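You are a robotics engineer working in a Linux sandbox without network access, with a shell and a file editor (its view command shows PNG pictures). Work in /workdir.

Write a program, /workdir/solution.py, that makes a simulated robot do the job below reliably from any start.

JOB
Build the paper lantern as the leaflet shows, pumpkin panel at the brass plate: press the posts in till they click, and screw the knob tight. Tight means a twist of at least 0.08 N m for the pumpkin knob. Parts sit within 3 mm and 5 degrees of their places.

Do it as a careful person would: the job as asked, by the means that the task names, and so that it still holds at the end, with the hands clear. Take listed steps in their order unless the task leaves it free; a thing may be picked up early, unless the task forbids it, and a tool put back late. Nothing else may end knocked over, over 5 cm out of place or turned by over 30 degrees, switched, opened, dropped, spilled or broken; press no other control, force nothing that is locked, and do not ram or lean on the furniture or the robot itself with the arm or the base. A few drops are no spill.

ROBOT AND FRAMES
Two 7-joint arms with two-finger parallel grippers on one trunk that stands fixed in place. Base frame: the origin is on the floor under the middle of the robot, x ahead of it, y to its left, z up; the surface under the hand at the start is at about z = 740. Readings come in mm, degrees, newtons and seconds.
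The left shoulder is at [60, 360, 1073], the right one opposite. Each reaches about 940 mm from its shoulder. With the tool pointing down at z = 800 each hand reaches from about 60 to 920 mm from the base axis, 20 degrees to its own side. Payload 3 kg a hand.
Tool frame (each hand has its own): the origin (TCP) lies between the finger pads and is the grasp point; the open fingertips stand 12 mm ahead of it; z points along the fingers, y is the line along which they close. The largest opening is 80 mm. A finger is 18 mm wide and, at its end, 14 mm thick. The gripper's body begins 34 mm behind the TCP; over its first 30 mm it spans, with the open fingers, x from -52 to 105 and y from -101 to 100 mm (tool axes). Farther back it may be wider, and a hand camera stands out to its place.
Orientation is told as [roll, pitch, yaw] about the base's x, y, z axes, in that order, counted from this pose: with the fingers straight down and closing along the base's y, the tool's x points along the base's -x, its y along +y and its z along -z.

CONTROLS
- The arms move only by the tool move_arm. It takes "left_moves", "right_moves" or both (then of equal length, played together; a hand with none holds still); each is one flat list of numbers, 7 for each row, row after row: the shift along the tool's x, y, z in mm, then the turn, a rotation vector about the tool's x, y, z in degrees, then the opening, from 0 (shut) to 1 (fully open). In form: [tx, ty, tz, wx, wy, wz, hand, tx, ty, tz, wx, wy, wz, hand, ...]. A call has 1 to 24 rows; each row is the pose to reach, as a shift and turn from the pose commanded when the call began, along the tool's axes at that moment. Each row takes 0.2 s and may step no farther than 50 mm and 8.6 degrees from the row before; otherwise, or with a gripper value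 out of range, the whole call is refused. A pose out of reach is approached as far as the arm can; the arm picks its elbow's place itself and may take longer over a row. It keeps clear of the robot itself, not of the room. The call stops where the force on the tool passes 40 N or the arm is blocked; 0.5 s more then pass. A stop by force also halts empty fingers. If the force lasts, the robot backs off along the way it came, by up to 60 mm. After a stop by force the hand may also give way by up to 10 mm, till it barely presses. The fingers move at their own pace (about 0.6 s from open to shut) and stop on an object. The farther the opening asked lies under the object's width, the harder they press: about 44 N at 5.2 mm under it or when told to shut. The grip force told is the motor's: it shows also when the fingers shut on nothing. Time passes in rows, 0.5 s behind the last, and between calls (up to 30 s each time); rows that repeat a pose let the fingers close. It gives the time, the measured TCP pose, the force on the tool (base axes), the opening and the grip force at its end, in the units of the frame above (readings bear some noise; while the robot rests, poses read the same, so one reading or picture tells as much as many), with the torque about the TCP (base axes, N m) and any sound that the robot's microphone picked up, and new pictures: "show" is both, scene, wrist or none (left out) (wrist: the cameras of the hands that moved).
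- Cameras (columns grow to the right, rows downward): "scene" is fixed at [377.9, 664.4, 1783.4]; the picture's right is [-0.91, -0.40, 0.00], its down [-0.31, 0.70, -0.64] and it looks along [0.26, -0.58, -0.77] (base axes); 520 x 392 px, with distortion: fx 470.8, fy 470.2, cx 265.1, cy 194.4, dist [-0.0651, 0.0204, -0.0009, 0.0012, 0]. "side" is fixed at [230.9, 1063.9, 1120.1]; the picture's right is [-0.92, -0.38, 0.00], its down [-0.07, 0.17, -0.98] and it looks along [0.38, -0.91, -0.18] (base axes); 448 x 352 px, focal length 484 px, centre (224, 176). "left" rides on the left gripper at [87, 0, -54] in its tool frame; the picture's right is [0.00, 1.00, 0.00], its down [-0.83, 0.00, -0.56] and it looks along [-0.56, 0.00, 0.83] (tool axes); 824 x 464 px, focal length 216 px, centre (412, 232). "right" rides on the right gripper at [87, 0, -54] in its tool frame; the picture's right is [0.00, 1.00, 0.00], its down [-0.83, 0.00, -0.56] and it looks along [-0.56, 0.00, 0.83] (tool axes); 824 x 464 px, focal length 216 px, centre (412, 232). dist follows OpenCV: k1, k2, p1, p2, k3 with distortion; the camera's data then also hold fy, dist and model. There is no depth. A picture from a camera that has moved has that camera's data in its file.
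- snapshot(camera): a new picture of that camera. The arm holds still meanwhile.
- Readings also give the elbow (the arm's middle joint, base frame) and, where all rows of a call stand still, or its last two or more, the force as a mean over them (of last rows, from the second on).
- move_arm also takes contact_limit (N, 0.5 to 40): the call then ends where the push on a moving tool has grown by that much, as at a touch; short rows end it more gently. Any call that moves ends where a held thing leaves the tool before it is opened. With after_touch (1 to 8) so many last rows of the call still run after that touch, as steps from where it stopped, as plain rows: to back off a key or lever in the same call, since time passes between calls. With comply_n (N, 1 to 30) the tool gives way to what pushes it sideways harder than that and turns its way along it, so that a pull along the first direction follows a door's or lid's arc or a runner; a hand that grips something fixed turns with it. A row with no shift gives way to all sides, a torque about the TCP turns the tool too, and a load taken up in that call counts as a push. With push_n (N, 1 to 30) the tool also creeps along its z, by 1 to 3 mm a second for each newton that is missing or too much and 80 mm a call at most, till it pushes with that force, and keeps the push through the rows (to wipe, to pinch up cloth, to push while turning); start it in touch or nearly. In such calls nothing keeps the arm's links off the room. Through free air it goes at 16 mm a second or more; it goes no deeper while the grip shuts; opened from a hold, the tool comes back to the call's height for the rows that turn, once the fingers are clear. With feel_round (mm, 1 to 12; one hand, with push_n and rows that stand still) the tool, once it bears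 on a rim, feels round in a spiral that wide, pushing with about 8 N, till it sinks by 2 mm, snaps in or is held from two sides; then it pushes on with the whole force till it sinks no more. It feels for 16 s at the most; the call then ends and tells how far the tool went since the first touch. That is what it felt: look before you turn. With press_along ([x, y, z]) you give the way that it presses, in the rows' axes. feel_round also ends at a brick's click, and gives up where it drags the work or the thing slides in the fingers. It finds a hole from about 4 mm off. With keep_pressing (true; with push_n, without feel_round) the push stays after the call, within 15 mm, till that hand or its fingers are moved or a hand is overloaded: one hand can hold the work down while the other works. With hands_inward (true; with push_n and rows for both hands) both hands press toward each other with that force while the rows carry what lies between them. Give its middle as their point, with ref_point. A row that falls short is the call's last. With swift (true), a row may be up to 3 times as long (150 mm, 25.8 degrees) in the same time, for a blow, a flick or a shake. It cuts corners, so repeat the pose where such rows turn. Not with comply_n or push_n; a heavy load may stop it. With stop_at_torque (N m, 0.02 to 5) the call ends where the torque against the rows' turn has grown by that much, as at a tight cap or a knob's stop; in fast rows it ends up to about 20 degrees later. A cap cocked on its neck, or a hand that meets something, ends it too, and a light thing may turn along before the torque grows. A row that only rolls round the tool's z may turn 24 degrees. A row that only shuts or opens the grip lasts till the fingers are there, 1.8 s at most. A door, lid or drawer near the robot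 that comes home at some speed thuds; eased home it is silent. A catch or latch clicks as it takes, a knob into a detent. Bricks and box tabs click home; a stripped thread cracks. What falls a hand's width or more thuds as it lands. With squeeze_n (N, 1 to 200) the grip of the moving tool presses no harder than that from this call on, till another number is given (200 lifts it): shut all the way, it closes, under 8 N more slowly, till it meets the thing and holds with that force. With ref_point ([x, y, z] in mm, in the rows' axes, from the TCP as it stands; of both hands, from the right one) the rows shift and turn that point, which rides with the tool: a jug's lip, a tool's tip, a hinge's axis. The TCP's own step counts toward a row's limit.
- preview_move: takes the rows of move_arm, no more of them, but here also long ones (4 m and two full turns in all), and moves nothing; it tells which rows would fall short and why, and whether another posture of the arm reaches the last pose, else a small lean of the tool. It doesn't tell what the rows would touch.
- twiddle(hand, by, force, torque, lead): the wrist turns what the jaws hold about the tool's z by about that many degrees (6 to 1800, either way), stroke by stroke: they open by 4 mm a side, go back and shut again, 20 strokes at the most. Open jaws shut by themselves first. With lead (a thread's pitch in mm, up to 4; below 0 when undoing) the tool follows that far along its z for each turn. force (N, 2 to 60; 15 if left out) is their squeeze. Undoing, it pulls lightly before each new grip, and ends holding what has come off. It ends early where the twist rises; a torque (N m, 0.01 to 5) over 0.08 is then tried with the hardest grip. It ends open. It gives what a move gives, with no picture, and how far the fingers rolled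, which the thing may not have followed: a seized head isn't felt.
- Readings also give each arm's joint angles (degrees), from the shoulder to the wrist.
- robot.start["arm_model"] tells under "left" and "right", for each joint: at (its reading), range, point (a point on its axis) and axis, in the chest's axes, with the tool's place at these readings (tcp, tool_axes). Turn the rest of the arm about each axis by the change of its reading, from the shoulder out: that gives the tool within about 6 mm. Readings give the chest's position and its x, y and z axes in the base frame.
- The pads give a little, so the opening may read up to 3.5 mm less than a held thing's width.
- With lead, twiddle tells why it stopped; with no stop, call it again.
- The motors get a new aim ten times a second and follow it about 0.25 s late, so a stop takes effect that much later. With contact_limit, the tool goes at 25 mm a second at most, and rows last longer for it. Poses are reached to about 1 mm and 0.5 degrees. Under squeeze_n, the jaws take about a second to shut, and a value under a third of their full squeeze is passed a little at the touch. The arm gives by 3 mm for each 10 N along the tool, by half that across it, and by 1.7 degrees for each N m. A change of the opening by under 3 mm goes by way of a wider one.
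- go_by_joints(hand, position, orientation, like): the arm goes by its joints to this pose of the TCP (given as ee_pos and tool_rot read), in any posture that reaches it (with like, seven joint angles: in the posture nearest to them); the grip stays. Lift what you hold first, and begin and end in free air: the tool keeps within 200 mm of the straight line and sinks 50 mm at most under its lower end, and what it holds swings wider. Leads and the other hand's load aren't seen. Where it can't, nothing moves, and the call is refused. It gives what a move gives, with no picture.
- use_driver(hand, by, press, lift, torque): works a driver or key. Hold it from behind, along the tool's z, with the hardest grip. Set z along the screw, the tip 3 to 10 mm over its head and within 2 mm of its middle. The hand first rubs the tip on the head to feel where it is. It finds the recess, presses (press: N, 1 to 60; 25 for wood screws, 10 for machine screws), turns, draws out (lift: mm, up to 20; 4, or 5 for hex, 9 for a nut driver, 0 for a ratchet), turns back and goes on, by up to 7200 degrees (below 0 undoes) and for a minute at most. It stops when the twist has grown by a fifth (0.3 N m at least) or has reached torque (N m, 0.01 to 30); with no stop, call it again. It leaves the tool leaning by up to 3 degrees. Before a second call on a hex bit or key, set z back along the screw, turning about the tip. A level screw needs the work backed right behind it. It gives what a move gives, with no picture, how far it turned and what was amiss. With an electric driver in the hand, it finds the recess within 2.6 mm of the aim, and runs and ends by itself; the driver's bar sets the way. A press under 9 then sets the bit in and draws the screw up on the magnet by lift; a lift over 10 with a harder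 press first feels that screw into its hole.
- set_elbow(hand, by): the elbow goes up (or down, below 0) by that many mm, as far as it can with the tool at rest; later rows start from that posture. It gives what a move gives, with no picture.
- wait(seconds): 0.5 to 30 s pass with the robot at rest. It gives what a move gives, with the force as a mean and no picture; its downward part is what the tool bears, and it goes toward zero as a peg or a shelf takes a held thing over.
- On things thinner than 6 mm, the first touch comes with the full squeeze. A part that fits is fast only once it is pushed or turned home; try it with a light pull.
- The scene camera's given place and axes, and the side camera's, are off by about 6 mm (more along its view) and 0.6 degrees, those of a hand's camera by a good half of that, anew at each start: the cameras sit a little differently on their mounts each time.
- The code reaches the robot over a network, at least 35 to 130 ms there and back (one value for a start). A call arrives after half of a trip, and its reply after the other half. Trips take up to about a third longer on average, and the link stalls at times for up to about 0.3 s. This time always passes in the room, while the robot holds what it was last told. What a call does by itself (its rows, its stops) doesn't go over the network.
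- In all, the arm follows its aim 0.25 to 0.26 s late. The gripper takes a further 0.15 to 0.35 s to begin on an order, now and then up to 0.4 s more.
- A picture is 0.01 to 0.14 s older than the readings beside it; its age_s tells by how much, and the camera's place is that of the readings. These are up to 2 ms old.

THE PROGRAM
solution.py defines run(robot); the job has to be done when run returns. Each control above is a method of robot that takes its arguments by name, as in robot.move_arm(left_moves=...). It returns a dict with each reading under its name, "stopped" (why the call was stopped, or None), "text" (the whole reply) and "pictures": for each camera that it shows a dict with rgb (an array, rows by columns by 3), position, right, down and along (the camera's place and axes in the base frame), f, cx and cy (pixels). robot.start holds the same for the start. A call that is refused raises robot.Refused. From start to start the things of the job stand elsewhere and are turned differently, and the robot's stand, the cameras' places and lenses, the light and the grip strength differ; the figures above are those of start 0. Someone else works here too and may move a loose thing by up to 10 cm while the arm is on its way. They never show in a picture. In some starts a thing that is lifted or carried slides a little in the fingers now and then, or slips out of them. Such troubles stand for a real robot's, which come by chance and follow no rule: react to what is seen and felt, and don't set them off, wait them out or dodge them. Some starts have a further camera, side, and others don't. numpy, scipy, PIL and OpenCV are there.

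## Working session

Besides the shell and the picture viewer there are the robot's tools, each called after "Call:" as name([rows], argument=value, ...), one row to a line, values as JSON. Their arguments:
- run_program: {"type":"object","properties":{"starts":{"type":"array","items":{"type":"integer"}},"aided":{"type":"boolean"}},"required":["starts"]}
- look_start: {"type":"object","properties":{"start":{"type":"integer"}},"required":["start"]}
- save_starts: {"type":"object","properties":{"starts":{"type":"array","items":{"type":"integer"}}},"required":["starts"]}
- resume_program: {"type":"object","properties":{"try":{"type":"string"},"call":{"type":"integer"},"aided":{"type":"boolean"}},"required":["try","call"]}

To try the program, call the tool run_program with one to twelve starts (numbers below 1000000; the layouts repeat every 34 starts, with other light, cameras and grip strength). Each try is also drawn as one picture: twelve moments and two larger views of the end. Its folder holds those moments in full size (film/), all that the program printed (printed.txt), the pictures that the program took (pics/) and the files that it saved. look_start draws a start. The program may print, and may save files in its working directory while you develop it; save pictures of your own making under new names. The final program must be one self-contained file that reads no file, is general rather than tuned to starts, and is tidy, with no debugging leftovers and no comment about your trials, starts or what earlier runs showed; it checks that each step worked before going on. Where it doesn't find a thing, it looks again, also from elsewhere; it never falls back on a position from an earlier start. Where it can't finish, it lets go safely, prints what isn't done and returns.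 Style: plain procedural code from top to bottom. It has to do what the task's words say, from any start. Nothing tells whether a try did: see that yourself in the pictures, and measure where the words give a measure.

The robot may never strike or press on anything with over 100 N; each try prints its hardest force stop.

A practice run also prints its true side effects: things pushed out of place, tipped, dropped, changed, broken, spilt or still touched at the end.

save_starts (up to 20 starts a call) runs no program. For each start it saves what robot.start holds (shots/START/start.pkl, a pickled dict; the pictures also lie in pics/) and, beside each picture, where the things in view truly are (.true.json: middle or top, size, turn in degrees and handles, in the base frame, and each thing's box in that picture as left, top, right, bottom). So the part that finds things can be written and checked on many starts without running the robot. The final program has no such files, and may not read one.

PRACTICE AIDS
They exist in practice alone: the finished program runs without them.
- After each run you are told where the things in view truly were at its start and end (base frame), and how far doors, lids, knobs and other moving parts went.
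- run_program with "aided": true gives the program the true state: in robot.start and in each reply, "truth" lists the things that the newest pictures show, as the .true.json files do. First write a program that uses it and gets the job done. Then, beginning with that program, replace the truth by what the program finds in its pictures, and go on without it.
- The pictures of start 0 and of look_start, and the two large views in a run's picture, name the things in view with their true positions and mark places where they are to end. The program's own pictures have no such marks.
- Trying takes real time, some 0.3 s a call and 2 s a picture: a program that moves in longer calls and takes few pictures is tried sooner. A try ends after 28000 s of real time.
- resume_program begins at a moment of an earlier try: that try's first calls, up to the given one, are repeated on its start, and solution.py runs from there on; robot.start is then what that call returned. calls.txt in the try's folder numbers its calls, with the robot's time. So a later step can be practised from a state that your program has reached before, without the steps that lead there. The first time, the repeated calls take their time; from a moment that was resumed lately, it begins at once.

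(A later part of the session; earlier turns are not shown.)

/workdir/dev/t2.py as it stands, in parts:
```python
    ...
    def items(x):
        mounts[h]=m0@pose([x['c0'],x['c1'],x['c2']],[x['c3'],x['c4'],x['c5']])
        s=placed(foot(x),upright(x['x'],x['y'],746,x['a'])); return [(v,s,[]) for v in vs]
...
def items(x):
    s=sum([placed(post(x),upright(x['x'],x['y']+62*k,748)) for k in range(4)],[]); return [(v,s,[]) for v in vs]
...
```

```bash
cd /workdir && python - <<'E'
import numpy as np
# tea, pumpkin, bat, leaf, acorn, roof (x, y, yaw), four posts, knob: as told for the ends of run 044
R={7004:[(729,23),(681,25,-93),(726,-23,-3),(776,21,87),(730,70,177),(728,23,176),(683,72),(679,-22),(777,68),(773,-26),(728,23)],
7007:[(688,-55),(641,-52,-95),(684,-102,-5),(735,-60,85),(692,-9,175),(688,-55,173),(645,-4),(637,-98),(739,-13),(730,-107),(688,-55)],
7010:[(689,-57),(643,-52,-98),(684,-104,-8),(737,-64,82),(696,-11,172),(690,-57,172),(650,-5),(637,-98),(743,-17),(730,-111),(690,-57)],
7013:[(688,-60),(641,-57,-94),(686,-106,-3),(736,-63,86),(691,-12,176),(689,-59,85),(645,-9),(639,-103),(738,-15),(733,-109),(689,-59)],
7016:[(714,-12),(667,-8,-95),(710,-59,-5),(761,-16,85),(718,35,175),(714,-12,-96),(671,39),(663,-55),(765,31),(757,-63),(714,-12)],
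7018:[(719,6),(674,7,-92),(719,-41,-2),(767,4,89),(722,53,178),(720,6,-93),(675,54),(672,-40),(769,52),(766,-42),(720,6)],
7020:[(726,13),(679,16,-94),(722,-34,-5),(772,9,86),(729,59,176),(726,12,174),(682,63),(675,-31),(776,56),(769,-38),(726,12)],
7023:[(723,6),(677,5,-90),(724,-41,0),(770,5,90),(722,53,180),(723,6,-1),(676,53),(676,-41),(770,53),(770,-41),(723,6)],
7026:[(688,-57),(641,-57,-91),(687,-105,-1),(735,-58,89),(688,-11,180),(688,-57,178),(642,-10),(641,-104),(736,-11),(735,-105),(688,-57)],
7029:[(705,-22),(657,-19,-93),(702,-69,-3),(751,-24,87),(707,26,177),(704,-21,-94),(660,28),(655,-66),(754,23),(749,-71),(704,-21)],
7032:[(729,27),(683,36,-99),(721,-19,-9),(776,20,81),(736,74,171),(729,28,80),(690,81),(675,-11),(783,66),(767,-27),(729,28)],
7035:[(683,-61),(635,-59,-94),(680,-109,-4),(730,-65,87),(686,-16,176),(683,-62,85),(639,-12),(633,-106),(733,-18),(727,-112),(683,-62)]}
ideal=np.array([0,-47,-47j,47,47j,0,-47+47j,-47-47j,47+47j,47-47j,0])
for s,r in R.items():
    z=np.array([p[0]+1j*p[1] for p in r]); c=z[6:10].mean(); a=np.angle(((z[6:10]-c)*ideal[6:10].conj()).sum())
    print(s,'worst mm %.1f'%abs(z-c-ideal*np.exp(1j*a)).max(),'worst deg %.1f'%max(abs((p[2]-np.degrees(a)+45)%90-45) for p in r[1:6]),'lantern yaw %.0f'%np.degrees(a))
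E
md5sum solution.py runs/044_start7004/solution.py
```

```text
7004 worst mm 1.0 worst deg 1.6 lantern yaw -2
7007 worst mm 0.9 worst deg 1.7 lantern yaw -5
7010 worst mm 1.2 worst deg 0.2 lantern yaw -8
7013 worst mm 1.2 worst deg 1.5 lantern yaw -4
7016 worst mm 0.2 worst deg 1.1 lantern yaw -5
7018 worst mm 1.5 worst deg 1.5 lantern yaw -2
7020 worst mm 0.7 worst deg 1.7 lantern yaw -4
7023 worst mm 1.4 worst deg 1.0 lantern yaw 0
7026 worst mm 1.1 worst deg 1.4 lantern yaw -1
7029 worst mm 0.7 worst deg 1.0 lantern yaw -3
7032 worst mm 1.2 worst deg 0.5 lantern yaw -10
7035 worst mm 1.1 worst deg 1.3 lantern yaw -4
a3c04b93e2d9ca70333c69e17b973a11  solution.py
a3c04b93e2d9ca70333c69e17b973a11  runs/044_start7004/solution.py
```

View /workdir/runs/044_start7010/film.png

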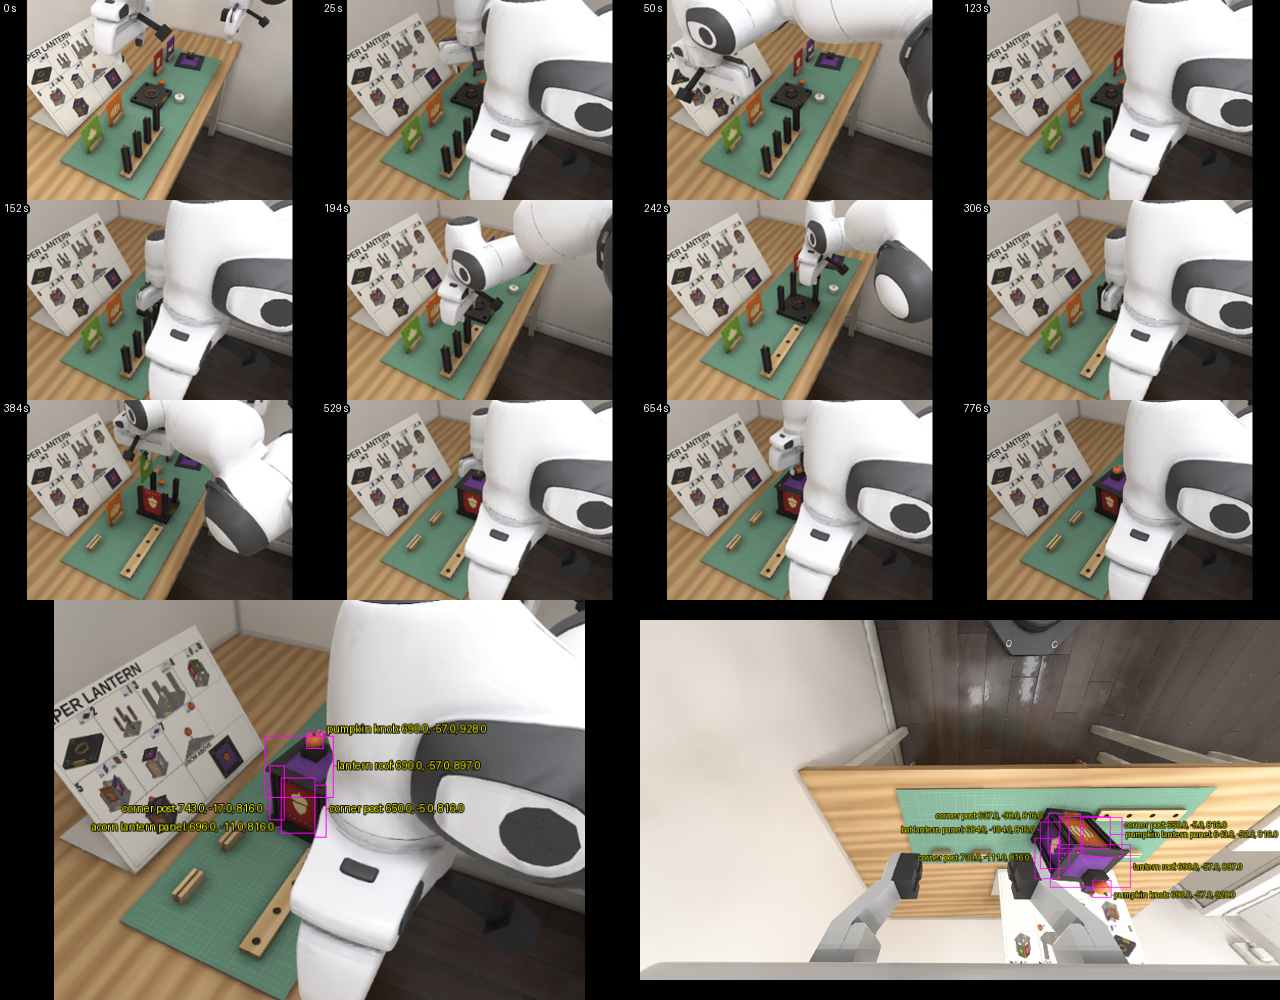

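View /workdir/runs/044_start7013/film.png

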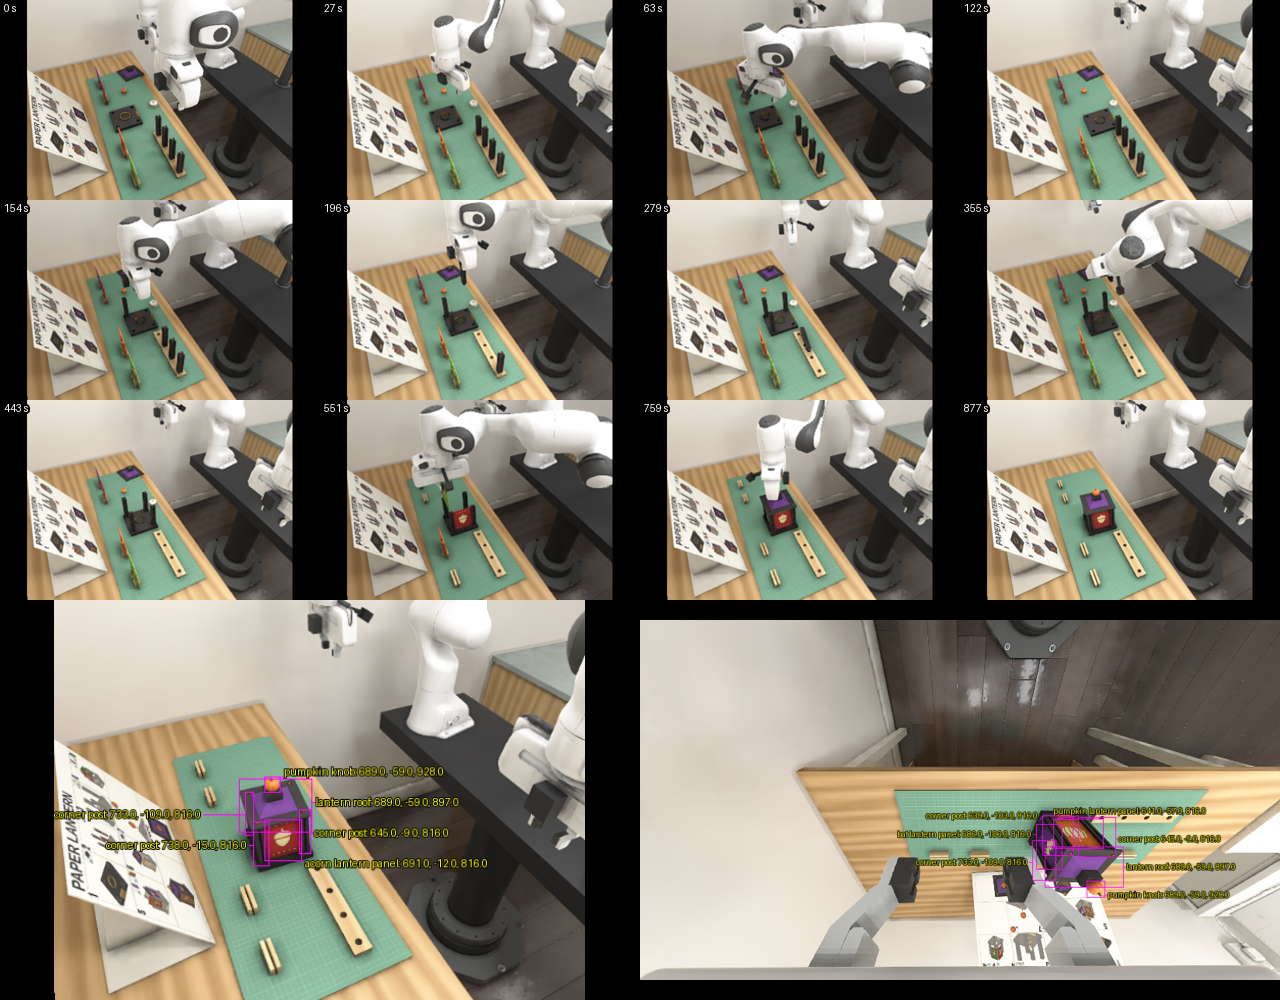

